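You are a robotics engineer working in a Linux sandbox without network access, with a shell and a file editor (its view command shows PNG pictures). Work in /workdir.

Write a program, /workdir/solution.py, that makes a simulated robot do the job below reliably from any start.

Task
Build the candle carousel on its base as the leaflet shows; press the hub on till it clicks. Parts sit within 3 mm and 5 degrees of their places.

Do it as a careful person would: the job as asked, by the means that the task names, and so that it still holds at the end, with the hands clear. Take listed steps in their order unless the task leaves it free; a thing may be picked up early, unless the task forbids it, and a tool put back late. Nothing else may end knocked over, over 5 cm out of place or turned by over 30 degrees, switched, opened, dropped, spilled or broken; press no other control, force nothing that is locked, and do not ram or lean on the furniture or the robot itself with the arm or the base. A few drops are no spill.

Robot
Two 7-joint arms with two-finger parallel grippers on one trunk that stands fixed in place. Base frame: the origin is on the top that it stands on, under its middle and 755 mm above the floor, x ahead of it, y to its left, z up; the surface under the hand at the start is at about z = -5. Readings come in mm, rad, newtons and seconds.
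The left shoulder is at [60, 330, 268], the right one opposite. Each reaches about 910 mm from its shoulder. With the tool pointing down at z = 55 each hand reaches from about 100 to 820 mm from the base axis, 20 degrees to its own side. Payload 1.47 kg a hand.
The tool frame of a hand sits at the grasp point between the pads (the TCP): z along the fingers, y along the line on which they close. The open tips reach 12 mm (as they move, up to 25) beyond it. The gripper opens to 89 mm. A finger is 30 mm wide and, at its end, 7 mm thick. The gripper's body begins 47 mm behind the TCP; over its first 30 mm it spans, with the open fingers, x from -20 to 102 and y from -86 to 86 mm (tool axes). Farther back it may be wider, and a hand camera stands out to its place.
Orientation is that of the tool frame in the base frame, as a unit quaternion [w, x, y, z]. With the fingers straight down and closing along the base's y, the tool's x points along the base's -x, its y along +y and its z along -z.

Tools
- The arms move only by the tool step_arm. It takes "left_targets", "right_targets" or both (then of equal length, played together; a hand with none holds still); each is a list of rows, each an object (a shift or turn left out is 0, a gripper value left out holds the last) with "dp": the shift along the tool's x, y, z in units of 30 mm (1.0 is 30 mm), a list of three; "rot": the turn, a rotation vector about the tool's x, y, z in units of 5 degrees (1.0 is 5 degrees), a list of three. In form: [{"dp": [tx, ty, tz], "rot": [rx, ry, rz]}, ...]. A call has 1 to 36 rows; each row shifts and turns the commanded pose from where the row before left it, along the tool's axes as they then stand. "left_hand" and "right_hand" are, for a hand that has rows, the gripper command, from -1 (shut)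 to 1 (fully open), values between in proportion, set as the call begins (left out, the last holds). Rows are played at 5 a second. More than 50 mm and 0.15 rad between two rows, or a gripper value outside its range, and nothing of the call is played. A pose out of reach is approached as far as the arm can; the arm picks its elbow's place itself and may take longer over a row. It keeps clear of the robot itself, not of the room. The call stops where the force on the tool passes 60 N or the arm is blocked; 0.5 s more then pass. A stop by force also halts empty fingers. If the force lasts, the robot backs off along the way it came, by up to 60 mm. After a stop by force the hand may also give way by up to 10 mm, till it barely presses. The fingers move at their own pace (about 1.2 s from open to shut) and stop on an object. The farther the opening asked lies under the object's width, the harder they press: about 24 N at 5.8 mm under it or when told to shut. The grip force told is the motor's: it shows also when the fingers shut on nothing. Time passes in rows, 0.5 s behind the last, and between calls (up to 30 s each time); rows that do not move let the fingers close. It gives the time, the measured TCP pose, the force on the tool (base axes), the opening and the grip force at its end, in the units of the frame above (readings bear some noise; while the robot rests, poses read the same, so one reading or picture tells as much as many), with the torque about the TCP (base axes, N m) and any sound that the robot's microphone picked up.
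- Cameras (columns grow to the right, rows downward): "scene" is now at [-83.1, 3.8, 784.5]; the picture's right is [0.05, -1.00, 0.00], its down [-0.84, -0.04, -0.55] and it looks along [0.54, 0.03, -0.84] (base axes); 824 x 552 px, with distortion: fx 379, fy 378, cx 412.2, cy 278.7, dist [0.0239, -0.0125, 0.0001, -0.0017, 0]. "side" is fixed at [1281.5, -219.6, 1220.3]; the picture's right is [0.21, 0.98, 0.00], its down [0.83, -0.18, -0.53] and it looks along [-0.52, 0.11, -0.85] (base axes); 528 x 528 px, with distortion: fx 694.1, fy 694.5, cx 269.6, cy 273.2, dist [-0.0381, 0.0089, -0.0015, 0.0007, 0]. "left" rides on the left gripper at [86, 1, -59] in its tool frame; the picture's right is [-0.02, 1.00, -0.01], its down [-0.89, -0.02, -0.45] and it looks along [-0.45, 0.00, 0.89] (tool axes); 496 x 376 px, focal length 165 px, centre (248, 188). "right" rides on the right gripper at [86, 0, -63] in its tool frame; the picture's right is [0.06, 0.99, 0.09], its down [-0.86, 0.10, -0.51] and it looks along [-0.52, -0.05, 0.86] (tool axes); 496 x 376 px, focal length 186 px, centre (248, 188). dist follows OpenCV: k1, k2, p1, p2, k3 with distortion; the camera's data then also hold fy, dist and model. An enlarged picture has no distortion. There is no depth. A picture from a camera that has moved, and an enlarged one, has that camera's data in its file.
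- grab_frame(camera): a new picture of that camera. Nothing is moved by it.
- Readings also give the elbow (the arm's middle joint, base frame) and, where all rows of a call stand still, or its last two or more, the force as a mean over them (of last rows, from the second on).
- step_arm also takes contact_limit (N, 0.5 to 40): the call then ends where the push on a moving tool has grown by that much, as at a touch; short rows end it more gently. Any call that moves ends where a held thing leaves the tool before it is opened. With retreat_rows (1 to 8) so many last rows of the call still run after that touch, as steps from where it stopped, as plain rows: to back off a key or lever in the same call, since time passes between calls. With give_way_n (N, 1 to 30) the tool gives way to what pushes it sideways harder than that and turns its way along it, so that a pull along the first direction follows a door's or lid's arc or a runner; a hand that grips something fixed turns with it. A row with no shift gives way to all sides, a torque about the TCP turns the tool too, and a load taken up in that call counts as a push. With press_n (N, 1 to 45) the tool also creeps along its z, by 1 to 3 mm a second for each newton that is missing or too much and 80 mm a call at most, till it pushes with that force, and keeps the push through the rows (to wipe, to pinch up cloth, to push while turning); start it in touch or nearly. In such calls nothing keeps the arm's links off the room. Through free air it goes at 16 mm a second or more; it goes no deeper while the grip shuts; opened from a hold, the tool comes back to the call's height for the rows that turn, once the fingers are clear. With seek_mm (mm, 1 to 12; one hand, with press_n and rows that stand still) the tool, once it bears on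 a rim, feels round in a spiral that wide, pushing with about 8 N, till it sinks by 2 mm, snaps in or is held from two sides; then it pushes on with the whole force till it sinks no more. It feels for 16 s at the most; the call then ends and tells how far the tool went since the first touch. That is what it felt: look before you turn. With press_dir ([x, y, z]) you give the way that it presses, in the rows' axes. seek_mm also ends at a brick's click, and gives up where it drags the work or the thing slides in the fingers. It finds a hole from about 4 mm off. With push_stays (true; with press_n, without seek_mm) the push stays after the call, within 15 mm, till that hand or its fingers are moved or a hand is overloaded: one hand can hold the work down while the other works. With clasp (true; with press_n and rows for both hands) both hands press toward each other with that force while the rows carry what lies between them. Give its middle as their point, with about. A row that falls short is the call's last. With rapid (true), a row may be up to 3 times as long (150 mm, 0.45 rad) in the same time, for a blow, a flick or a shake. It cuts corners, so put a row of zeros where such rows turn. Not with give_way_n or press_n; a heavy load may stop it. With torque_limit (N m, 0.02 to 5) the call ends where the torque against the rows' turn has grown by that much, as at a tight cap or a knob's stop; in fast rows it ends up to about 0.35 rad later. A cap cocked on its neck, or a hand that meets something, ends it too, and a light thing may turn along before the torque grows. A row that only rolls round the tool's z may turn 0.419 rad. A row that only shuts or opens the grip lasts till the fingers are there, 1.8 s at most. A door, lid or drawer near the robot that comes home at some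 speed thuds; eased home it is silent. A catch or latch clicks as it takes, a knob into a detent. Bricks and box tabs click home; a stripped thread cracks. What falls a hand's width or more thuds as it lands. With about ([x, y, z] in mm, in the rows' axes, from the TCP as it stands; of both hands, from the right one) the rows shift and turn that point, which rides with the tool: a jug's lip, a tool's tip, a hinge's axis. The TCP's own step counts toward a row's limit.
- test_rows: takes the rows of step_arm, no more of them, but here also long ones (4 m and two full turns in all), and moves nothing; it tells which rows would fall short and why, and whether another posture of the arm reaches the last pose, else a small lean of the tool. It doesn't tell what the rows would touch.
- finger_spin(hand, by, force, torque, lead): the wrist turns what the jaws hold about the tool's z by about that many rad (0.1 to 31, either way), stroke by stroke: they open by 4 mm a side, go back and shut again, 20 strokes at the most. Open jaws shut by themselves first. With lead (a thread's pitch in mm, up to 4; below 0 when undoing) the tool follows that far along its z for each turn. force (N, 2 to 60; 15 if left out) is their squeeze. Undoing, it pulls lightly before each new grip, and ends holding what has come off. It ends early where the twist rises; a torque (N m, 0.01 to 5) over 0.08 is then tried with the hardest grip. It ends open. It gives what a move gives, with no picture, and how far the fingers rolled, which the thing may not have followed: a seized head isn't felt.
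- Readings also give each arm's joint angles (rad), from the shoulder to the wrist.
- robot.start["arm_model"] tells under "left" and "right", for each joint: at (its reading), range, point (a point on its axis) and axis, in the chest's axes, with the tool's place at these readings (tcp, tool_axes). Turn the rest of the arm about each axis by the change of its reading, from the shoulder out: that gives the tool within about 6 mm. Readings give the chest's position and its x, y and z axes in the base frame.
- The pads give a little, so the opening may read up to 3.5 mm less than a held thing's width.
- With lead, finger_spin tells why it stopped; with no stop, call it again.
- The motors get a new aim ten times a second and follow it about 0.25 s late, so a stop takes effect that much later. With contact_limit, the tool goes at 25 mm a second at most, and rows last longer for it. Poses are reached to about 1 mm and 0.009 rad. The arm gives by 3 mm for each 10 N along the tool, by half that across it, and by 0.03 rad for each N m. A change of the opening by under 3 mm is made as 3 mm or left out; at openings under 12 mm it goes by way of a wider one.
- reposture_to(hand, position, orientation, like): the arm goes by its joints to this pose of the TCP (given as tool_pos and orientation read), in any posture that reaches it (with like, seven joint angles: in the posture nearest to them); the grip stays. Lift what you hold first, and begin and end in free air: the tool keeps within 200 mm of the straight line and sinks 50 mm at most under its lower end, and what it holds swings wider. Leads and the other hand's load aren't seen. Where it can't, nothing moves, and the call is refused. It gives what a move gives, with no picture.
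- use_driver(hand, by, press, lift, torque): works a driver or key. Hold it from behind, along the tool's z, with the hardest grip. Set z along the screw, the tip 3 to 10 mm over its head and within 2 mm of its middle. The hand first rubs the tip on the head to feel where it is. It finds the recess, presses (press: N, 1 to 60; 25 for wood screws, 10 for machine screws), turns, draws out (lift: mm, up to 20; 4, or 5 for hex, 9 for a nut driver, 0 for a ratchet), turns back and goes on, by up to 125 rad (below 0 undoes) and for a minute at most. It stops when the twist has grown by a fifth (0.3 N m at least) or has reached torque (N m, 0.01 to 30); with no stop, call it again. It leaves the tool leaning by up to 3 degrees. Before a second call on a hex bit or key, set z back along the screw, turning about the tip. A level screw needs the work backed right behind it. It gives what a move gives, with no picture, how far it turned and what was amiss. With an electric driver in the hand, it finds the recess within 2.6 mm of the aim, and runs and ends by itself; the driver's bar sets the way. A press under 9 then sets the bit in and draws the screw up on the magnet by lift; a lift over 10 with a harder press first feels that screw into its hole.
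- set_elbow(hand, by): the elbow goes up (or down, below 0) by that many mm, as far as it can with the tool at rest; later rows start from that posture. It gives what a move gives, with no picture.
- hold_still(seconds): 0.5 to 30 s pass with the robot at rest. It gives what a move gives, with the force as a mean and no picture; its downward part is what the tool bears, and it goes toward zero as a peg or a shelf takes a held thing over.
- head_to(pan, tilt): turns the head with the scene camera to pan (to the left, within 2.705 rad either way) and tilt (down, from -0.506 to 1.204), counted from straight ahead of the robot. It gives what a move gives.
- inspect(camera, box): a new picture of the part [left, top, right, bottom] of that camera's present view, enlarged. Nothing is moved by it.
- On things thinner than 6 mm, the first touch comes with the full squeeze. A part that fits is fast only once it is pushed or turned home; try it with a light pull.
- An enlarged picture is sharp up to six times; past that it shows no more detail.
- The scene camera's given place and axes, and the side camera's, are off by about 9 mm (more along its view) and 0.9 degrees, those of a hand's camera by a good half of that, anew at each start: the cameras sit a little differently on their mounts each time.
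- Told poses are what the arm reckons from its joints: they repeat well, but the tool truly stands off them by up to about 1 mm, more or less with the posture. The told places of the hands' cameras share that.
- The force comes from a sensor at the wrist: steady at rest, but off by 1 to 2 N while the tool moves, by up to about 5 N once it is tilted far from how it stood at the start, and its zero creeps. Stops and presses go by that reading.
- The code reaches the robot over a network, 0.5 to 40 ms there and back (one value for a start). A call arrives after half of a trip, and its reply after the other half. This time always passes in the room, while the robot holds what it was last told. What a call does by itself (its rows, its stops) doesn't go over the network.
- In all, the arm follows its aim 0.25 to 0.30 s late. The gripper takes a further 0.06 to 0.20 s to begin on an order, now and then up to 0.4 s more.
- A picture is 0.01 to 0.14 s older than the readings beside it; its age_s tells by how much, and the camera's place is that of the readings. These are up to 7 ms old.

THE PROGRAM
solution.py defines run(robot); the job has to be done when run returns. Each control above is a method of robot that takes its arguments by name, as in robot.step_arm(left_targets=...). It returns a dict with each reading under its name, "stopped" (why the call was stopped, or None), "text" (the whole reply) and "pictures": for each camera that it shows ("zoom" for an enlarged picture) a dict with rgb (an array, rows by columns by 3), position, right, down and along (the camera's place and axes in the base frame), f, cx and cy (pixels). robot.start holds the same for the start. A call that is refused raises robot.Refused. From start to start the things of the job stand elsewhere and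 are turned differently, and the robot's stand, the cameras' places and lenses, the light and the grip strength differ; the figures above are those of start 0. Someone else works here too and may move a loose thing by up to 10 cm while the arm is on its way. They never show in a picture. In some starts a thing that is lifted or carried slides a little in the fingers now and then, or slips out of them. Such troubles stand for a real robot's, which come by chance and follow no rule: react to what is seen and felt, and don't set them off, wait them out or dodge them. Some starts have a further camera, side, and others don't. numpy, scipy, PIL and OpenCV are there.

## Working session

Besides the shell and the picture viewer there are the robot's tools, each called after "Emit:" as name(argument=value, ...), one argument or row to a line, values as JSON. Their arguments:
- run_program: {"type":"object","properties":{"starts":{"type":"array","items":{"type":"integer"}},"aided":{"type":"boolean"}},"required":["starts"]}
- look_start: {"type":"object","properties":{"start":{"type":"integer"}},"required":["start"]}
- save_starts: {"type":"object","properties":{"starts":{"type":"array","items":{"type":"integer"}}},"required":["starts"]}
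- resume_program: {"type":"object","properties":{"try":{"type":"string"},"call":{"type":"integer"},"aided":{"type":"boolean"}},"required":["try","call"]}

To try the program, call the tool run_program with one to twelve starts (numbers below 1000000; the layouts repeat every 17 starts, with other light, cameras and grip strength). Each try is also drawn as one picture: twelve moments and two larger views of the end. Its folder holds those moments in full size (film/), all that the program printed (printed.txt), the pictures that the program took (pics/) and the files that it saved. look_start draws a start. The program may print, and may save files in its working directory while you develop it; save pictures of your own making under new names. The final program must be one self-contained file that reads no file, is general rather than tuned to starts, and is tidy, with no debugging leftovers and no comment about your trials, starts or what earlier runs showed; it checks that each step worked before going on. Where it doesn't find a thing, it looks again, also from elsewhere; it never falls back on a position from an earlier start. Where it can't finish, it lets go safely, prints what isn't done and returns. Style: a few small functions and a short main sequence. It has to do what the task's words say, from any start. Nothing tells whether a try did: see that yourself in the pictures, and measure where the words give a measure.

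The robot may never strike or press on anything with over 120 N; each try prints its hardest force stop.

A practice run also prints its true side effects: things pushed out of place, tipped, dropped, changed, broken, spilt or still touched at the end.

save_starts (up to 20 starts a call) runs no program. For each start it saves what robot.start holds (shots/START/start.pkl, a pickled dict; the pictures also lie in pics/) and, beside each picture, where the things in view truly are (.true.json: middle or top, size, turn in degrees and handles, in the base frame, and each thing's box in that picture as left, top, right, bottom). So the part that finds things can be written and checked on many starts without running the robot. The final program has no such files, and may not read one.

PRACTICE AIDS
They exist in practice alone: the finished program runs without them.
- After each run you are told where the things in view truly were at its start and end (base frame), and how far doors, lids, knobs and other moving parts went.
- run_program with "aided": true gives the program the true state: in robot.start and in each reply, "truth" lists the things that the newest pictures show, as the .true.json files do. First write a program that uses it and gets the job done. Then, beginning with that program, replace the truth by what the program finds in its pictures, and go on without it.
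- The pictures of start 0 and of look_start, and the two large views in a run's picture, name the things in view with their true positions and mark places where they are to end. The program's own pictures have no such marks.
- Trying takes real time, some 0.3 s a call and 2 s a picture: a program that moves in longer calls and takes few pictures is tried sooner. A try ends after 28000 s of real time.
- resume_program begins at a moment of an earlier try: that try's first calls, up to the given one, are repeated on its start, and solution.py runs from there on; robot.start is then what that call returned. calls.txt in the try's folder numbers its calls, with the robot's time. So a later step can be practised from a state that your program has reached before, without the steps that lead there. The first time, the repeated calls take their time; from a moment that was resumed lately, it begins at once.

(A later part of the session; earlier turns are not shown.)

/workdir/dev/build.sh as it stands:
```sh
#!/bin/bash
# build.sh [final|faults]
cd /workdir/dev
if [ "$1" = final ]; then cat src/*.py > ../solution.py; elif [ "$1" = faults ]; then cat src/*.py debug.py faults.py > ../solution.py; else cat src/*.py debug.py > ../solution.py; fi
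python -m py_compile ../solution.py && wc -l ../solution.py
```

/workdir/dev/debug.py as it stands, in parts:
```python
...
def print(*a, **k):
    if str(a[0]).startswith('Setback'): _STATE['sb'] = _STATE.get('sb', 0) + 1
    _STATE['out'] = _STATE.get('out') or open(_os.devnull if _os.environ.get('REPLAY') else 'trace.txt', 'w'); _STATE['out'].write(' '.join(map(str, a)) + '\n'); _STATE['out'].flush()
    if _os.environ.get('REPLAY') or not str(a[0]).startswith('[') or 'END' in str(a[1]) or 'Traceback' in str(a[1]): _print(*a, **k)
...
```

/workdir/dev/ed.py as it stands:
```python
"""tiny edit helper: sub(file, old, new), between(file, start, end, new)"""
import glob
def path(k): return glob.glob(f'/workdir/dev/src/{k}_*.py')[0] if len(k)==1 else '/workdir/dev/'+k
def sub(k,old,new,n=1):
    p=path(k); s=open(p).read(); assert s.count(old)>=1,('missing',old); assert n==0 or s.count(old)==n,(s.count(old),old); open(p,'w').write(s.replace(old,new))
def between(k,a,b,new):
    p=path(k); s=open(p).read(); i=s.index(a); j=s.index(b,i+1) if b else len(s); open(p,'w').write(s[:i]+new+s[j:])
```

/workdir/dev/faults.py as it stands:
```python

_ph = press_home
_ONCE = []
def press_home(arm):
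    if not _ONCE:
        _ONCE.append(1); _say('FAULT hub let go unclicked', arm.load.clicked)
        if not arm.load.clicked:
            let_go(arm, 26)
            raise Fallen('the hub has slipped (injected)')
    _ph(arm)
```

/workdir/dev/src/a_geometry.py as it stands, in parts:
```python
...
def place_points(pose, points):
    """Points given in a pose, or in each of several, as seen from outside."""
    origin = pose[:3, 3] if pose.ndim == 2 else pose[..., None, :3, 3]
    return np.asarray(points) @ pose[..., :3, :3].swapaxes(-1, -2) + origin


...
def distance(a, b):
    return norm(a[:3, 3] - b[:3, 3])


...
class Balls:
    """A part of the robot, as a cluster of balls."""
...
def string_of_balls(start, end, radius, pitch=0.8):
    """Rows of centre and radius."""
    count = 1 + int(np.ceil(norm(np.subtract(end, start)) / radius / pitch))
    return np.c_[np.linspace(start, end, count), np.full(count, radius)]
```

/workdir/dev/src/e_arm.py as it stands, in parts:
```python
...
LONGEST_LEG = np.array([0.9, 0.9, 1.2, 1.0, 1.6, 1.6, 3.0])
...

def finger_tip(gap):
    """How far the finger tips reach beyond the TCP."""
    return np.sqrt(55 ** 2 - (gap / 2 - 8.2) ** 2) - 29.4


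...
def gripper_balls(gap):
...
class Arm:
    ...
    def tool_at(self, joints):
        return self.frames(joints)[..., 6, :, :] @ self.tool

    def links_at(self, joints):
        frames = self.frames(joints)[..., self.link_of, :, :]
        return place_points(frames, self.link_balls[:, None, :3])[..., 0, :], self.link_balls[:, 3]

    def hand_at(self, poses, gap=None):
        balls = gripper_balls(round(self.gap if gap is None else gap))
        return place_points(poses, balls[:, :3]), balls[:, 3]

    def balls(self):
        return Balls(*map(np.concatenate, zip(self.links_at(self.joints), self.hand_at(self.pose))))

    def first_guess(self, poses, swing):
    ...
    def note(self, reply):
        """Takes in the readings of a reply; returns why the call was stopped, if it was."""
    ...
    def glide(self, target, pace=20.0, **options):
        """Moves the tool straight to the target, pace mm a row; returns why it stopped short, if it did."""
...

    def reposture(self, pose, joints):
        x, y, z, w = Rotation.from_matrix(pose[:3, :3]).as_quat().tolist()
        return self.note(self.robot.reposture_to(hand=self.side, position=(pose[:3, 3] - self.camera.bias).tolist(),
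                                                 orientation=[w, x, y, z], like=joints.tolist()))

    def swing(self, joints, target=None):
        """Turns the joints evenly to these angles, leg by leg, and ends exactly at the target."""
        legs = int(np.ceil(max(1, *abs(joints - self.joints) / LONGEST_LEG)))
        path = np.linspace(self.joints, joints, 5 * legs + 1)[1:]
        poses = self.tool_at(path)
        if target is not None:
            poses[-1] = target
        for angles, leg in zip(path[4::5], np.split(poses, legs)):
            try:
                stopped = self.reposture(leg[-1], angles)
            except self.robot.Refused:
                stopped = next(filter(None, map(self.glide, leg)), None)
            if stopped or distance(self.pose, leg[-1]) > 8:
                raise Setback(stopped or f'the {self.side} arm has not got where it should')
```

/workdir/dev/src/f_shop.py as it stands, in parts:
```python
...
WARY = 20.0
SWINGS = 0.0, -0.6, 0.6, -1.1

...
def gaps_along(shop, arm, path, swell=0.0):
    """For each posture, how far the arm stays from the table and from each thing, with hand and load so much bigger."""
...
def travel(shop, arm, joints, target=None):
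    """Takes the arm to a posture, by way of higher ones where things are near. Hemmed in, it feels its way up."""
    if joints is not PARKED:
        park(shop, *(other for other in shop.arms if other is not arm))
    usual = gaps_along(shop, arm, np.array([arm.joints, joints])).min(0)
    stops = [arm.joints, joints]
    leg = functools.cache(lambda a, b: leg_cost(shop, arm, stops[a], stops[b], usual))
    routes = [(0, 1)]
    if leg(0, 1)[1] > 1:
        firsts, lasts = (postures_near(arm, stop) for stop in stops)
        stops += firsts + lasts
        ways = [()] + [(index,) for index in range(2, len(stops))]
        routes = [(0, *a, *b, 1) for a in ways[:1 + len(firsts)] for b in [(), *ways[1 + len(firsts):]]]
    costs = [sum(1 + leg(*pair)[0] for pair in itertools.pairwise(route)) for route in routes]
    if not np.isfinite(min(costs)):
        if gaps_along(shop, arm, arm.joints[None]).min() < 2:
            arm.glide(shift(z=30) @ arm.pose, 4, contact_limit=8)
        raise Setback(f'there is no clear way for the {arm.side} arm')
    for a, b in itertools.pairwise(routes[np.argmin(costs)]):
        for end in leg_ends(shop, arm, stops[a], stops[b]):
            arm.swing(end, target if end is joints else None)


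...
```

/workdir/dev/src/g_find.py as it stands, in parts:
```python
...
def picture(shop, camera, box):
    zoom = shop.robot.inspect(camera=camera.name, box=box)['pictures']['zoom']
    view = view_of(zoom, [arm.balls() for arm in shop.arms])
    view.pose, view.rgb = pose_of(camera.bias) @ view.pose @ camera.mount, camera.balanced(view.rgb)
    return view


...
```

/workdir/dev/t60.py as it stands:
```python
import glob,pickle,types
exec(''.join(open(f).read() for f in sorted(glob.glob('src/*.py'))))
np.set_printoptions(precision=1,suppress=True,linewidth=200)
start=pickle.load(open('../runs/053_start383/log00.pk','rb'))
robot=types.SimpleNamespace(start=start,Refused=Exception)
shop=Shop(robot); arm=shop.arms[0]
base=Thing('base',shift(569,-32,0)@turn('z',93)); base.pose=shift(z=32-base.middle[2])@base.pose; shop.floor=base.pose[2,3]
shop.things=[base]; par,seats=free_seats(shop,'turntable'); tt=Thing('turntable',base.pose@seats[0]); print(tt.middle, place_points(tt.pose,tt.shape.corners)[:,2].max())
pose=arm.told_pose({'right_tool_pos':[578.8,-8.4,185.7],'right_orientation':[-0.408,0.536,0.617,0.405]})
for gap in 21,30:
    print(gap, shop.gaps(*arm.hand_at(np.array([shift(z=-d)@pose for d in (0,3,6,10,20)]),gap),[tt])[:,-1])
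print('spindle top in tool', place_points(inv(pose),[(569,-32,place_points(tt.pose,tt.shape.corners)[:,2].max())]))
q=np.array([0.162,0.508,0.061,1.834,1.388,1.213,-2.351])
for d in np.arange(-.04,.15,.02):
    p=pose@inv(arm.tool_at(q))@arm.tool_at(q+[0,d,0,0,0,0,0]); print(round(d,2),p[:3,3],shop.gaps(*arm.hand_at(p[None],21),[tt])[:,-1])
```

```bash
cd /workdir/dev; python - <<'EOF'
from ed import *
sub('e', """

def finger_tip(gap):""", """# The space between the fingers, where nothing but the held part may come.
THROAT = string_of_balls((0, 0, -50), (0, 0, -12), 8)


def finger_tip(gap):""")
sub('e', """        balls = gripper_balls(round(self.gap if gap is None else gap))
        return place_points(poses, balls[:, :3]), balls[:, 3]

    def balls(self):
        return Balls(*map(np.concatenate, zip(self.links_at(self.joints), self.hand_at(self.pose))))
""", """        balls = np.vstack([gripper_balls(round(self.gap if gap is None else gap)), THROAT])
        return place_points(poses, balls[:, :3]), balls[:, 3]

    def balls(self):
        \"\"\"What the arm hides in a picture.\"\"\"
        (centres, radii), hand = self.links_at(self.joints), gripper_balls(round(self.gap))
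        return Balls(np.vstack([centres, place_points(self.pose, hand[:, :3])]), np.r_[radii, hand[:, 3]])
""")
between('e', "    def reposture(self, pose, joints):", "            if stopped or distance(self.pose, leg[-1]) > 8:", '''    def follow(self, poses, **options):
        return next(filter(None, (self.glide(pose, **options) for pose in poses)), None)

    def reposture(self, poses, joints):
        """Goes to the last pose by the joints or, where that is refused, straight from pose to pose."""
        x, y, z, w = Rotation.from_matrix(poses[-1, :3, :3]).as_quat().tolist()
        position = poses[-1, :3, 3] - self.camera.bias
        try:
            return self.note(self.robot.reposture_to(hand=self.side, position=position.tolist(),
                                                     orientation=[w, x, y, z], like=joints.tolist()))
        except self.robot.Refused:
            return self.follow(poses)

    def swing(self, joints, target=None, gently=False):
        """Turns the joints evenly to these angles, leg by leg, and ends exactly at the target."""
        legs = int(np.ceil(max(1, *abs(joints - self.joints) / LONGEST_LEG)))
        path = np.linspace(self.joints, joints, 5 * legs + 1)[1:]
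        poses = self.tool_at(path)
        if target is not None:
            poses[-1] = target
        for angles, leg in zip(path[4::5], np.split(poses, legs)):
            stopped = self.follow(leg[::2], contact_limit=10) if gently else self.reposture(leg, angles)
''')
sub('f', """            arm.swing(end, target if end is joints else None)
""", """            tight = gaps_along(shop, arm, np.linspace(arm.joints, end, 13), TIGHT).min() < 0
            arm.swing(end, target if end is joints else None, tight)
""")
sub('f', """SWINGS = 0.0""", """# So near to a thing the hand goes slowly, and stops at a touch.
TIGHT = 6.0
SWINGS = 0.0""")
EOF
sed -n 10,26p src/e_arm.py; tail -32 src/e_arm.py; awk 'length>120' src/*.py; grep -n "hand_at\|reposture(" src/*.py; python t60.py | tail -4; ./build.sh
```

```text
         (1, (0, 65, 115), (0, 0, 150), 49), (2, (0, 0, 150), (0, 0, 215), 46), (2, (0, 0, 215), (52, 0, 293), 48),
         (3, (52, -65, 293), (52, 65, 293), 48), (3, (15, 0, 340), (-25, 0, 430), 75),
         (4, (-25, 0, 430), (-25, 0, 520), 46), (4, (-25, 0, 520), (-25, -55, 590), 42),
         (5, (-25, -55, 635), (-25, 30, 635), 46), (5, (-25, 0, 635), (-101, 0, 625), 46),
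         (5, (-101, 0, 625), (-101, 0, 690), 44)]
# The gripper's body and camera as (from, to, radius) in the tool frame.
BODY = [((-7, -40, -60), (-7, 40, -60), 15), ((16, -40, -60), (16, 40, -60), 15), ((3, -27, -82), (3, 27, -82), 30),
        ((2, -18, -112), (2, 18, -112), 35), ((0, -10, -148), (0, 10, -148), 41),
        ((-45, -6, -95), (-45, 6, -95), 18), ((-45, -6, -112), (-45, 6, -112), 18),
        ((-40, 0, -168), (-42, 0, -168), 17), ((93, 0, -80), (93, 0, -84), 23), ((40, 0, -125), (90, 0, -100), 15)]
# The space between the fingers, where nothing but the held part may come.
THROAT = string_of_balls((0, 0, -50), (0, 0, -12), 8)


def finger_tip(gap):
    """How far the finger tips reach beyond the TCP."""
    return np.sqrt(55 ** 2 - (gap / 2 - 8.2) ** 2) - 29.4
        """Moves the tool straight to the target, pace mm a row; returns why it stopped short, if it did."""
        way, swing = (target - self.pose)[:3, 3], rotation_vector(inv(self.pose) @ target)
        count = int(np.ceil(max(norm(way) / pace, norm(swing) / 0.08, 1)))
        axes = self.pose[:3, :3] @ Rotation.from_rotvec(np.outer(np.arange(count) / count, swing)).as_matrix()
        rows = [{'dp': dp.tolist(), 'rot': (np.degrees(swing) / count / 5).tolist()} for dp in way @ axes / count / 30]
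        stops = (self.step(rows[some], **options) for some in batches(rows, 36))
        return next(filter(None, stops), None)

    def follow(self, poses, **options):
        return next(filter(None, (self.glide(pose, **options) for pose in poses)), None)

    def reposture(self, poses, joints):
        """Goes to the last pose by the joints or, where that is refused, straight from pose to pose."""
        x, y, z, w = Rotation.from_matrix(poses[-1, :3, :3]).as_quat().tolist()
        position = poses[-1, :3, 3] - self.camera.bias
        try:
            return self.note(self.robot.reposture_to(hand=self.side, position=position.tolist(),
                                                     orientation=[w, x, y, z], like=joints.tolist()))
        except self.robot.Refused:
            return self.follow(poses)

    def swing(self, joints, target=None, gently=False):
        """Turns the joints evenly to these angles, leg by leg, and ends exactly at the target."""
        legs = int(np.ceil(max(1, *abs(joints - self.joints) / LONGEST_LEG)))
        path = np.linspace(self.joints, joints, 5 * legs + 1)[1:]
        poses = self.tool_at(path)
        if target is not None:
            poses[-1] = target
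        for angles, leg in zip(path[4::5], np.split(poses, legs)):
            stopped = self.follow(leg[::2], contact_limit=10) if gently else self.reposture(leg, angles)
            if stopped or distance(self.pose, leg[-1]) > 8:
                raise Setback(stopped or f'the {self.side} arm has not got where it should')
src/e_arm.py:103:    def hand_at(self, poses, gap=None):
src/e_arm.py:181:    def reposture(self, poses, joints):
src/e_arm.py:199:            stopped = self.follow(leg[::2], contact_limit=10) if gently else self.reposture(leg, angles)
src/f_shop.py:100:    clusters = [arm.links_at(path), arm.hand_at(tools)]
src/g_find.py:53:    costs[rows] += 3 * crowding(shop.gaps(*arm.hand_at(tools[rows], OPEN), shop.things) - shop.wary, 18, 10)
src/h_plan.py:112:        cost[rows] += crowding(shop.gaps(*arm.hand_at(stop[rows], gap), things), 0.3, 3) / 2
0.08 [570.5  -9.7 140.9] [-8.]
0.1 [567.9 -10.1 129.8] [-10.1]
0.12 [565.1 -10.6 118.8] [-9.8]
0.14 [562.  -11.1 107.9] [-12.4]
2263 ../solution.py
```

Emit:
run_program(
  starts=[390,407,398,399,400,401,402,404],
)

```text
start 390: the program ran to its end; ended at 1340 s after 915 calls; force stops 0; side effects: none; picture: runs/058_start390/film.png
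truly, at the start (base frame, mm): carousel base middle [569.0, -32.0, 32.0], turned 93.0 degrees; carousel turntable middle [442.0, 321.0, 76.0], turned 40.0 degrees; carousel fir middle [512.0, 133.0, 49.0], turned 100.0 degrees; carousel snowman middle [455.0, 245.0, 20.0], turned -92.0 degrees; tealight middle [575.0, 173.0, 18.0], turned -65.0 degrees; carousel post middle [443.0, 121.0, 73.0], turned 100.0 degrees; tealight middle [558.0, 267.0, 18.0], turned -63.0 degrees; carousel post middle [430.0, 190.0, 73.0], turned 101.0 degrees; carousel beam middle [644.0, 200.0, 21.0], turned -77.0 degrees; carousel vane middle [754.0, -183.0, 10.0], turned -125.0 degrees; carousel vane middle [616.0, -221.0, 25.0], turned -80.0 degrees; carousel vane middle [527.0, -237.0, 25.0], turned -80.0 degrees; carousel vane middle [750.0, -338.0, 13.0], turned -148.0 degrees; carousel vane middle [641.0, -364.0, 25.0], turned -80.0 degrees; carousel vane middle [505.0, -423.0, 10.0], turned -68.0 degrees; vane hub middle [607.0, 338.0, 33.0], turned 62.0 degrees
truly, at the end (base frame, mm): carousel base middle [569.0, -31.0, 32.0], turned 93.0 degrees; carousel turntable middle [569.0, -31.0, 108.0], turned -87.0 degrees; carousel fir middle [567.0, 3.0, 77.0], turned 148.0 degrees; carousel snowman middle [571.0, -65.0, 72.0], turned 135.0 degrees; tealight middle [495.0, -35.0, 36.0], turned 143.0 degrees; carousel post middle [566.0, 39.0, 88.0], turned 79.0 degrees; tealight middle [643.0, -27.0, 36.0], turned -124.0 degrees; carousel post middle [573.0, -100.0, 88.0], turned -91.0 degrees; carousel beam middle [570.0, -31.0, 144.0], turned 93.0 degrees; carousel vane middle [509.0, -70.0, 178.0], turned -147.0 degrees; carousel vane middle [573.0, -103.0, 178.0],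 turned -87.0 degrees; carousel vane middle [505.0, 2.0, 178.0], turned 153.0 degrees; carousel vane middle [629.0, 9.0, 178.0], turned 33.0 degrees; carousel vane middle [565.0, 41.0, 178.0], turned 93.0 degrees; carousel vane middle [633.0, -63.0, 178.0], turned -27.0 degrees; vane hub middle [569.0, -31.0, 185.0], turned -27.0 degrees
Setback: the vane cannot be put there as it is held.
The carousel is built.
[915] END setbacks 1 real 1949s cpu 287s sim 1339.8

start 407: the program ran to its end; ended at 1171 s after 808 calls; force stops 0; side effects: none; picture: runs/058_start407/film.png
truly, at the start (base frame, mm): carousel base middle [569.0, -32.0, 32.0], turned 93.0 degrees; carousel turntable middle [442.0, 321.0, 76.0], turned 40.0 degrees; carousel fir middle [512.0, 133.0, 49.0], turned 100.0 degrees; carousel snowman middle [445.0, 242.0, 20.0], turned -75.0 degrees; tealight middle [575.0, 173.0, 18.0], turned -65.0 degrees; carousel post middle [443.0, 121.0, 73.0], turned 100.0 degrees; tealight middle [558.0, 267.0, 18.0], turned -63.0 degrees; carousel post middle [431.0, 190.0, 73.0], turned 101.0 degrees; carousel beam middle [644.0, 200.0, 21.0], turned -77.0 degrees; carousel vane middle [755.0, -183.0, 10.0], turned -124.0 degrees; carousel vane middle [616.0, -221.0, 25.0], turned -80.0 degrees; carousel vane middle [527.0, -237.0, 25.0], turned -80.0 degrees; carousel vane middle [750.0, -339.0, 13.0], turned -147.0 degrees; carousel vane middle [641.0, -364.0, 25.0], turned -80.0 degrees; carousel vane middle [505.0, -423.0, 10.0], turned -66.0 degrees; vane hub middle [607.0, 338.0, 33.0], turned 62.0 degrees
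truly, at the end (base frame, mm): carousel base middle [569.0, -32.0, 32.0], turned 93.0 degrees; carousel turntable middle [570.0, -32.0, 108.0], turned -89.0 degrees; carousel fir middle [569.0, 2.0, 77.0], turned 147.0 degrees; carousel snowman middle [571.0, -66.0, 72.0], turned 124.0 degrees; tealight middle [643.0, -28.0, 36.0], turned -150.0 degrees; carousel post middle [566.0, 38.0, 88.0], turned -42.0 degrees; tealight middle [496.0, -35.0, 36.0], turned 63.0 degrees; carousel post middle [573.0, -102.0, 88.0], turned 166.0 degrees; carousel beam middle [570.0, -32.0, 144.0], turned 93.0 degrees; carousel vane middle [508.0, -69.0, 178.0], turned -149.0 degrees; carousel vane middle [571.0, -104.0, 177.0], turned -89.0 degrees; carousel vane middle [506.0, 3.0, 178.0], turned 151.0 degrees; carousel vane middle [568.0, 40.0, 178.0], turned 91.0 degrees; carousel vane middle [632.0, -67.0, 178.0], turned -29.0 degrees; carousel vane middle [631.0, 5.0, 178.0], turned 31.0 degrees; vane hub middle [570.0, -32.0, 185.0], turned 91.0 degrees
The carousel is built.
[808] END setbacks 0 real 1831s cpu 268s sim 1170.6

start 398: the program ran to its end; ended at 1341 s after 905 calls; force stops 0; side effects: none; picture: runs/058_start398/film.png
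truly, at the start (base frame, mm): carousel base middle [537.0, -116.0, 32.0], turned 87.0 degrees; carousel turntable middle [450.0, 278.0, 76.0], turned 103.0 degrees; carousel fir middle [466.0, 2.0, 20.0], turned 176.0 degrees; carousel snowman middle [467.0, 144.0, 44.0], turned 108.0 degrees; tealight middle [549.0, 129.0, 18.0], turned -68.0 degrees; carousel post middle [395.0, 76.0, 73.0], turned 88.0 degrees; tealight middle [545.0, 207.0, 18.0], turned -171.0 degrees; carousel post middle [398.0, 146.0, 73.0], turned 0.0 degrees; carousel beam middle [623.0, 145.0, 21.0], turned -99.0 degrees; carousel vane middle [582.0, -298.0, 25.0], turned -92.0 degrees; carousel vane middle [492.0, -294.0, 25.0], turned -92.0 degrees; carousel vane middle [402.0, -291.0, 25.0], turned -92.0 degrees; carousel vane middle [577.0, -443.0, 25.0], turned -92.0 degrees; carousel vane middle [487.0, -439.0, 25.0], turned -92.0 degrees; carousel vane middle [397.0, -436.0, 25.0], turned -92.0 degrees; vane hub middle [637.0, 312.0, 33.0], turned 144.0 degrees
truly, at the end (base frame, mm): carousel base middle [534.0, -117.0, 32.0], turned 87.0 degrees; carousel turntable middle [534.0, -117.0, 108.0], turned -94.0 degrees; carousel fir middle [537.0, -84.0, 77.0], turned 177.0 degrees; carousel snowman middle [532.0, -151.0, 72.0], turned -12.0 degrees; tealight middle [461.0, -113.0, 36.0], turned -163.0 degrees; carousel post middle [538.0, -48.0, 88.0], turned -97.0 degrees; tealight middle [608.0, -121.0, 36.0], turned -70.0 degrees; carousel post middle [531.0, -187.0, 88.0], turned 115.0 degrees; carousel beam middle [535.0, -118.0, 144.0], turned -93.0 degrees; carousel vane middle [537.0, -45.0, 178.0], turned 87.0 degrees; carousel vane middle [531.0, -189.0, 178.0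], turned -93.0 degrees; carousel vane middle [595.0, -156.0, 178.0], turned -33.0 degrees; carousel vane middle [473.0, -79.0, 178.0], turned 147.0 degrees; carousel vane middle [470.0, -151.0, 178.0], turned -153.0 degrees; carousel vane middle [598.0, -84.0, 178.0], turned 27.0 degrees; vane hub middle [534.0, -117.0, 185.0], turned -153.0 degrees
Setback: the tealight is no longer where it was.
The carousel is built.
[905] END setbacks 1 real 2052s cpu 289s sim 1341.2

start 399: the program ran to its end; ended at 1209 s after 813 calls; force stops 0; side effects: none; picture: runs/058_start399/film.png
truly, at the start (base frame, mm): carousel base middle [463.0, -225.0, 27.0], turned 64.0 degrees; carousel turntable middle [479.0, 188.0, 71.0], turned -44.0 degrees; carousel fir middle [475.0, -86.0, 39.0], turned -25.0 degrees; carousel snowman middle [471.0, 2.0, 39.0], turned -178.0 degrees; tealight middle [535.0, -96.0, 14.0], turned -50.0 degrees; carousel post middle [385.0, -48.0, 68.0], turned -45.0 degrees; tealight middle [568.0, 20.0, 14.0], turned 135.0 degrees; carousel post middle [403.0, 20.0, 68.0], turned 75.0 degrees; carousel beam middle [610.0, -51.0, 16.0], turned 75.0 degrees; carousel vane middle [550.0, -423.0, 5.0], turned 79.0 degrees; carousel vane middle [397.0, -431.0, 20.0], turned -105.0 degrees; carousel vane middle [310.0, -408.0, 20.0], turned -105.0 degrees; carousel vane middle [446.0, -594.0, 20.0], turned -105.0 degrees; carousel vane middle [359.0, -571.0, 20.0], turned -105.0 degrees; carousel vane middle [272.0, -548.0, 20.0], turned -105.0 degrees; vane hub middle [591.0, 115.0, 28.0], turned -153.0 degrees
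truly, at the end (base frame, mm): carousel base middle [463.0, -225.0, 27.0], turned 64.0 degrees; carousel turntable middle [463.0, -225.0, 103.0], turned 63.0 degrees; carousel fir middle [448.0, -256.0, 72.0], turned 122.0 degrees; carousel snowman middle [478.0, -195.0, 67.0], turned -123.0 degrees; tealight middle [396.0, -194.0, 31.0], turned 104.0 degrees; carousel post middle [493.0, -163.0, 83.0], turned 73.0 degrees; tealight middle [529.0, -257.0, 31.0], turned 106.0 degrees; carousel post middle [432.0, -288.0, 83.0], turned 159.0 degrees; carousel beam middle [463.0, -225.0, 139.0], turned -116.0 degrees; carousel vane middle [391.0, -231.0, 173.0], turned -175.0 degrees; carousel vane middle [422.0, -166.0, 173.0], turned 125.0 degrees; carousel vane middle [504.0, -285.0, 173.0], turned -55.0 degrees; carousel vane middle [494.0, -160.0, 173.0], turned 65.0 degrees; carousel vane middle [432.0, -290.0, 173.0], turned -115.0 degrees; carousel vane middle [535.0, -220.0, 173.0], turned 5.0 degrees; vane hub middle [463.0, -225.0, 180.0], turned 65.0 degrees
Setback: the turntable is no longer where it was.
The carousel is built.
[813] END setbacks 1 real 1888s cpu 293s sim 1209.1

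start 400: the program ran to its end; ended at 1271 s after 879 calls; force stops 0; side effects: none; picture: runs/058_start400/film.png
truly, at the start (base frame, mm): carousel base middle [381.0, -40.0, 32.0], turned 47.0 degrees; carousel turntable middle [84.0, 128.0, 76.0], turned 156.0 degrees; carousel fir middle [589.0, 3.0, 45.0], turned 2.0 degrees; carousel snowman middle [440.0, 152.0, 40.0], turned 172.0 degrees; tealight middle [493.0, 77.0, 19.0], turned 39.0 degrees; carousel post middle [244.0, -14.0, 70.0], turned -24.0 degrees; tealight middle [250.0, 179.0, 19.0], turned -36.0 degrees; carousel post middle [177.0, 52.0, 74.0], turned 161.0 degrees; carousel beam middle [315.0, 208.0, 21.0], turned -31.0 degrees; carousel vane middle [637.0, -87.0, 25.0], turned -41.0 degrees; carousel vane middle [578.0, -155.0, 25.0], turned -41.0 degrees; carousel vane middle [518.0, -222.0, 25.0], turned -41.0 degrees; carousel vane middle [746.0, -183.0, 25.0], turned -41.0 degrees; carousel vane middle [687.0, -251.0, 25.0], turned -41.0 degrees; carousel vane middle [627.0, -318.0, 25.0], turned -41.0 degrees; vane hub middle [245.0, 319.0, 33.0], turned 32.0 degrees
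truly, at the end (base frame, mm): carousel base middle [380.0, -39.0, 32.0], turned 47.0 degrees; carousel turntable middle [380.0, -39.0, 108.0], turned -132.0 degrees; carousel fir middle [403.0, -14.0, 78.0], turned 162.0 degrees; carousel snowman middle [357.0, -64.0, 73.0], turned 72.0 degrees; tealight middle [435.0, -89.0, 36.0], turned -52.0 degrees; carousel post middle [428.0, 13.0, 88.0], turned -136.0 degrees; tealight middle [326.0, 12.0, 36.0], turned 43.0 degrees; carousel post middle [332.0, -90.0, 88.0], turned 112.0 degrees; carousel beam middle [380.0, -38.0, 144.0], turned -133.0 degrees; carousel vane middle [359.0, 30.0, 178.0], turned 107.0 degrees; carousel vane middle [429.0, 14.0, 178.0], turned 47.0 degrees; carousel vane middle [331.0, -92.0, 178.0], turned -133.0 degrees; carousel vane middle [310.0, -23.0, 178.0], turned 167.0 degrees; carousel vane middle [450.0, -54.0, 178.0], turned -13.0 degrees; carousel vane middle [401.0, -107.0, 178.0], turned -73.0 degrees; vane hub middle [380.0, -39.0, 185.0], turned 107.0 degrees
The carousel is built.
[879] END setbacks 0 real 2011s cpu 284s sim 1271.1

start 401: the program ran to its end; ended at 1285 s after 830 calls; force stops 0; side effects: none; picture: runs/058_start401/film.png
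truly, at the start (base frame, mm): carousel base middle [485.0, -84.0, 35.0], turned 29.0 degrees; carousel turntable middle [307.0, 222.0, 79.0], turned -40.0 degrees; carousel fir middle [655.0, -86.0, 47.0], turned -66.0 degrees; carousel snowman middle [477.0, 61.0, 23.0], turned -139.0 degrees; tealight middle [518.0, 107.0, 22.0], turned 122.0 degrees; carousel post middle [375.0, 28.0, 76.0], turned 91.0 degrees; tealight middle [434.0, 202.0, 22.0], turned 177.0 degrees; carousel post middle [357.0, 95.0, 76.0], turned 105.0 degrees; carousel beam middle [572.0, 120.0, 24.0], turned -105.0 degrees; carousel vane middle [675.0, -195.0, 16.0], turned 126.0 degrees; carousel vane middle [575.0, -299.0, 28.0], turned -75.0 degrees; carousel vane middle [376.0, -396.0, 8.0], turned 31.0 degrees; carousel vane middle [699.0, -416.0, 28.0], turned -75.0 degrees; carousel vane middle [612.0, -439.0, 28.0], turned -75.0 degrees; carousel vane middle [525.0, -462.0, 28.0], turned -75.0 degrees; vane hub middle [528.0, 336.0, 36.0], turned -174.0 degrees
truly, at the end (base frame, mm): carousel base middle [485.0, -83.0, 35.0], turned 29.0 degrees; carousel turntable middle [486.0, -83.0, 111.0], turned -151.0 degrees; carousel fir middle [515.0, -66.0, 80.0], turned 48.0 degrees; carousel snowman middle [456.0, -99.0, 75.0], turned -16.0 degrees; tealight middle [522.0, -147.0, 39.0], turned 100.0 degrees; carousel post middle [425.0, -117.0, 91.0], turned -11.0 degrees; tealight middle [450.0, -18.0, 39.0], turned -136.0 degrees; carousel post middle [546.0, -49.0, 91.0], turned -12.0 degrees; carousel beam middle [486.0, -83.0, 147.0], turned 29.0 degrees; carousel vane middle [424.0, -46.0, 181.0], turned 149.0 degrees; carousel vane middle [487.0, -11.0, 181.0],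 turned 89.0 degrees; carousel vane middle [548.0, -48.0, 181.0], turned 29.0 degrees; carousel vane middle [423.0, -117.0, 181.0], turned -151.0 degrees; carousel vane middle [547.0, -120.0, 181.0], turned -31.0 degrees; carousel vane middle [485.0, -155.0, 181.0], turned -91.0 degrees; vane hub middle [486.0, -83.0, 188.0], turned 89.0 degrees
The carousel is built.
[830] END setbacks 0 real 2040s cpu 392s sim 1284.7

start 402: the program ran to its end; ended at 1185 s after 823 calls; force stops 0; side effects: none; picture: runs/058_start402/film.png
truly, at the start (base frame, mm): carousel base middle [437.0, -79.0, 32.0], turned 110.0 degrees; carousel turntable middle [193.0, 221.0, 76.0], turned -147.0 degrees; carousel fir middle [329.0, 35.0, 44.0], turned -140.0 degrees; carousel snowman middle [305.0, 131.0, 44.0], turned 119.0 degrees; tealight middle [383.0, 150.0, 19.0], turned 172.0 degrees; carousel post middle [277.0, 36.0, 73.0], turned 119.0 degrees; tealight middle [341.0, 207.0, 19.0], turned -165.0 degrees; carousel post middle [243.0, 97.0, 73.0], turned 115.0 degrees; carousel beam middle [439.0, 181.0, 21.0], turned 97.0 degrees; carousel vane middle [665.0, -151.0, 10.0], turned -115.0 degrees; carousel vane middle [550.0, -233.0, 25.0], turned -61.0 degrees; carousel vane middle [471.0, -276.0, 25.0], turned -61.0 degrees; carousel vane middle [699.0, -317.0, 25.0], turned -61.0 degrees; carousel vane middle [620.0, -360.0, 25.0], turned -61.0 degrees; carousel vane middle [541.0, -403.0, 25.0], turned -61.0 degrees; vane hub middle [334.0, 339.0, 33.0], turned -168.0 degrees
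truly, at the end (base frame, mm): carousel base middle [438.0, -79.0, 32.0], turned 112.0 degrees; carousel turntable middle [439.0, -78.0, 108.0], turned -67.0 degrees; carousel fir middle [425.0, -47.0, 77.0], turned -19.0 degrees; carousel snowman middle [452.0, -110.0, 72.0], turned 94.0 degrees; tealight middle [507.0, -51.0, 36.0], turned -135.0 degrees; carousel post middle [413.0, -13.0, 88.0], turned 92.0 degrees; tealight middle [369.0, -105.0, 36.0], turned 59.0 degrees; carousel post middle [464.0, -144.0, 88.0], turned 22.0 degrees; carousel beam middle [438.0, -78.0, 144.0], turned -68.0 degrees; carousel vane middle [367.0, -68.0, 178.0], turned 172.0 degrees; carousel vane middle [465.0, -145.0, 178.0], turned -68.0 degrees; carousel vane middle [510.0, -88.0, 178.0], turned -8.0 degrees; carousel vane middle [483.0, -21.0, 178.0], turned 52.0 degrees; carousel vane middle [412.0, -11.0, 178.0], turned 112.0 degrees; carousel vane middle [394.0, -135.0, 178.0], turned -128.0 degrees; vane hub middle [439.0, -78.0, 185.0], turned 52.0 degrees
The carousel is built.
[823] END setbacks 0 real 1888s cpu 288s sim 1185.3

start 404: the program ran to its end; ended at 1244 s after 846 calls; force stops 0; side effects: none; picture: runs/058_start404/film.png
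truly, at the start (base frame, mm): carousel base middle [544.0, -364.0, 32.0], turned 85.0 degrees; carousel turntable middle [495.0, 41.0, 76.0], turned -141.0 degrees; carousel fir middle [482.0, -95.0, 20.0], turned -171.0 degrees; carousel snowman middle [604.0, -198.0, 40.0], turned 149.0 degrees; tealight middle [598.0, -130.0, 19.0], turned -36.0 degrees; carousel post middle [443.0, -146.0, 74.0], turned 81.0 degrees; tealight middle [625.0, -26.0, 19.0], turned -50.0 degrees; carousel post middle [454.0, -77.0, 74.0], turned -134.0 degrees; carousel beam middle [671.0, -132.0, 21.0], turned -111.0 degrees; carousel vane middle [582.0, -540.0, 25.0], turned -99.0 degrees; carousel vane middle [493.0, -526.0, 25.0], turned -99.0 degrees; carousel vane middle [404.0, -511.0, 25.0], turned -99.0 degrees; carousel vane middle [559.0, -683.0, 25.0], turned -99.0 degrees; carousel vane middle [470.0, -669.0, 25.0], turned -99.0 degrees; carousel vane middle [381.0, -654.0, 25.0], turned -99.0 degrees; vane hub middle [703.0, 36.0, 33.0], turned -162.0 degrees
truly, at the end (base frame, mm): carousel base middle [544.0, -364.0, 32.0], turned 85.0 degrees; carousel turntable middle [544.0, -364.0, 108.0], turned 84.0 degrees; carousel fir middle [540.0, -398.0, 78.0], turned 143.0 degrees; carousel snowman middle [547.0, -330.0, 73.0], turned -114.0 degrees; tealight middle [617.0, -369.0, 36.0], turned 20.0 degrees; carousel post middle [549.0, -294.0, 88.0], turned 134.0 degrees; tealight middle [470.0, -358.0, 36.0], turned 131.0 degrees; carousel post middle [538.0, -434.0, 88.0], turned 106.0 degrees; carousel beam middle [544.0, -364.0, 144.0], turned -94.0 degrees; carousel vane middle [538.0, -436.0, 178.0], turned -95.0 degrees; carousel vane middle [550.0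, -292.0, 178.0], turned 85.0 degrees; carousel vane middle [484.0, -323.0, 178.0], turned 145.0 degrees; carousel vane middle [603.0, -405.0, 178.0], turned -35.0 degrees; carousel vane middle [479.0, -395.0, 178.0], turned -155.0 degrees; carousel vane middle [609.0, -333.0, 178.0], turned 25.0 degrees; vane hub middle [544.0, -364.0, 185.0], turned -95.0 degrees
Setback: the beam has slipped out of the fingers.
The carousel is built.
[846] END setbacks 1 real 1860s cpu 274s sim 1244.1
```

```bash
cd /workdir; cd runs; for d in 058_*; do echo -n "$(grep -c 'heard: snap' $d/trace.txt) "; done; echo; for f in $(grep -l 'Setback: the \(snowman\|fir\) has slipped' */trace.txt); do echo "== $f $(grep -h 'built\.\|Stopped' $f | cut -c1-50)"; python - $f <<'EOF'
import sys,re
L=open(sys.argv[1]).read().split('\n')
for i,l in enumerate(L):
    m=re.match('Setback: the (snowman|fir) has slipped',l)
    if m:
        p=[x for x in L[:i] if '] plan ' in x or '] detour' in x][-1]; print('  ',re.sub(r'\s+',' ',p)[:90])
        s=[x for x in L[i:] if 'study '+m.group(1) in x]; f=[x for x in s if '-> None' not in x]
        print('  ',re.sub(r'\s+',' ',s[0])[:45],'=>',re.sub(r'\s+',' ',f[0].split('->')[1])[:55] if f else None)
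EOF
done; grep -n "'snowman': Shape\|'fir': Shape" -A3 ../dev/src/b_parts.py | cut -c1-170
```

```text
1 1 1 1 1 1 1 1 
== 032_start101/trace.txt Stopped: no loose hub is to be seen. Not built in:
   [132] plan 10.6 right at[ 0. 0. 47.] spin/roll/pitch[-0. 0. 70.] early0.0 lean26 0.1s
   [187] study snowman [583.3 -56.7 83.2] ypr[92 =>  snowman [717.6 66. 13.3] ypr[-164.1 63.5 -0. ] s0.69 7
== 032_start103/trace.txt The carousel is built.
   [223] plan 5.4 right at[ 0. 0. 39.5] spin/roll/pitch[ -0. 0. -15.] early0.0 lean15 0.4s
   [265] study fir [ 534.9 -130. 90.5] ypr[-163. =>  fir [537.6 -86.8 54.9] ypr[-146.1 83.9 -180. ] s0.74 1
== 033_start218/trace.txt The carousel is built.
   [208] plan 5.9 left at[ 0. 0. 39.5] spin/roll/pitch[-0. 0. -0.] early0.0 lean1 0.4s
   [245] study fir [434.4 58.6 41.5] ypr[154.2 0 =>  fir [484.1 30.8 46.1] ypr[54.6 0.5 0. ] s0.79 2.7s
== 034_start217/trace.txt The carousel is built.
   [269] detour 18.4 right [ 0. 0. 23.5] lean27 3.1s
   [312] study fir [476.8 4.7 40.2] ypr[-45.3 -0 =>  fir [473.3 -6. 45.5] ypr[99.8 0.2 0. ] s0.78 2.0s
== 034_start224/trace.txt The carousel is built.
   [132] detour 23.0 left [ 0. 0. 21.5] lean39 4.2s
   [181] study snowman [245.3 215. 33.4] ypr[-17 =>  snowman [280.3 137. 17.7] ypr[-65.5 76. -0. ] s0.72 1.
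== 040_start320/trace.txt The carousel is built.
   [122] plan 4.4 left at[ 0. 0. 42.] spin/roll/pitch[-0. 0. -0.] early0.0 lean0 0.7s
   [158] study snowman [554.6 -89.2 80.7] ypr[-4 =>  snowman [554.4 84.2 21.3] ypr[ 83.9 83.9 180. ] s0.73 
29:    'snowman': Shape(('wood', lathe((3.8, 0), (4.5, 0.7), (4.5, 11))),
30-                     ('white', lathe((8, 11), (11.7, 14.5), (13.5, 20), (13.5, 23), (12, 28), (8.3, 32))),
31-                     ('white', lathe((8, 32), (10, 38), (10.4, 42), (9.5, 46), (7.5, 49))),
32-                     ('black', lathe((10.3, 49), (10.3, 51.5))),
--
34:    'fir': Shape(('wood', lathe((3.8, 0), (4.5, 0.7), (4.5, 11))),
35-                 ('brown', lathe((10.5, 11), (10.5, 23))),
36-                 ('green', lathe((14, 23), (7, 39))),
37-                 ('green', lathe((12, 39), (5.7, 54))),
```

```bash
cd /workdir/dev; ./build.sh final; md5sum ../solution.py; awk 'length>120' ../solution.py | wc -l; grep -c "open(\|pickle\|truth\|imwrite\|DEV ONLY" ../solution.py; cp ../solution.py final_059.py
```

```text
2138 ../solution.py
1844728c1aeb3d0712b6e84cb0513429  ../solution.py
0
0
```

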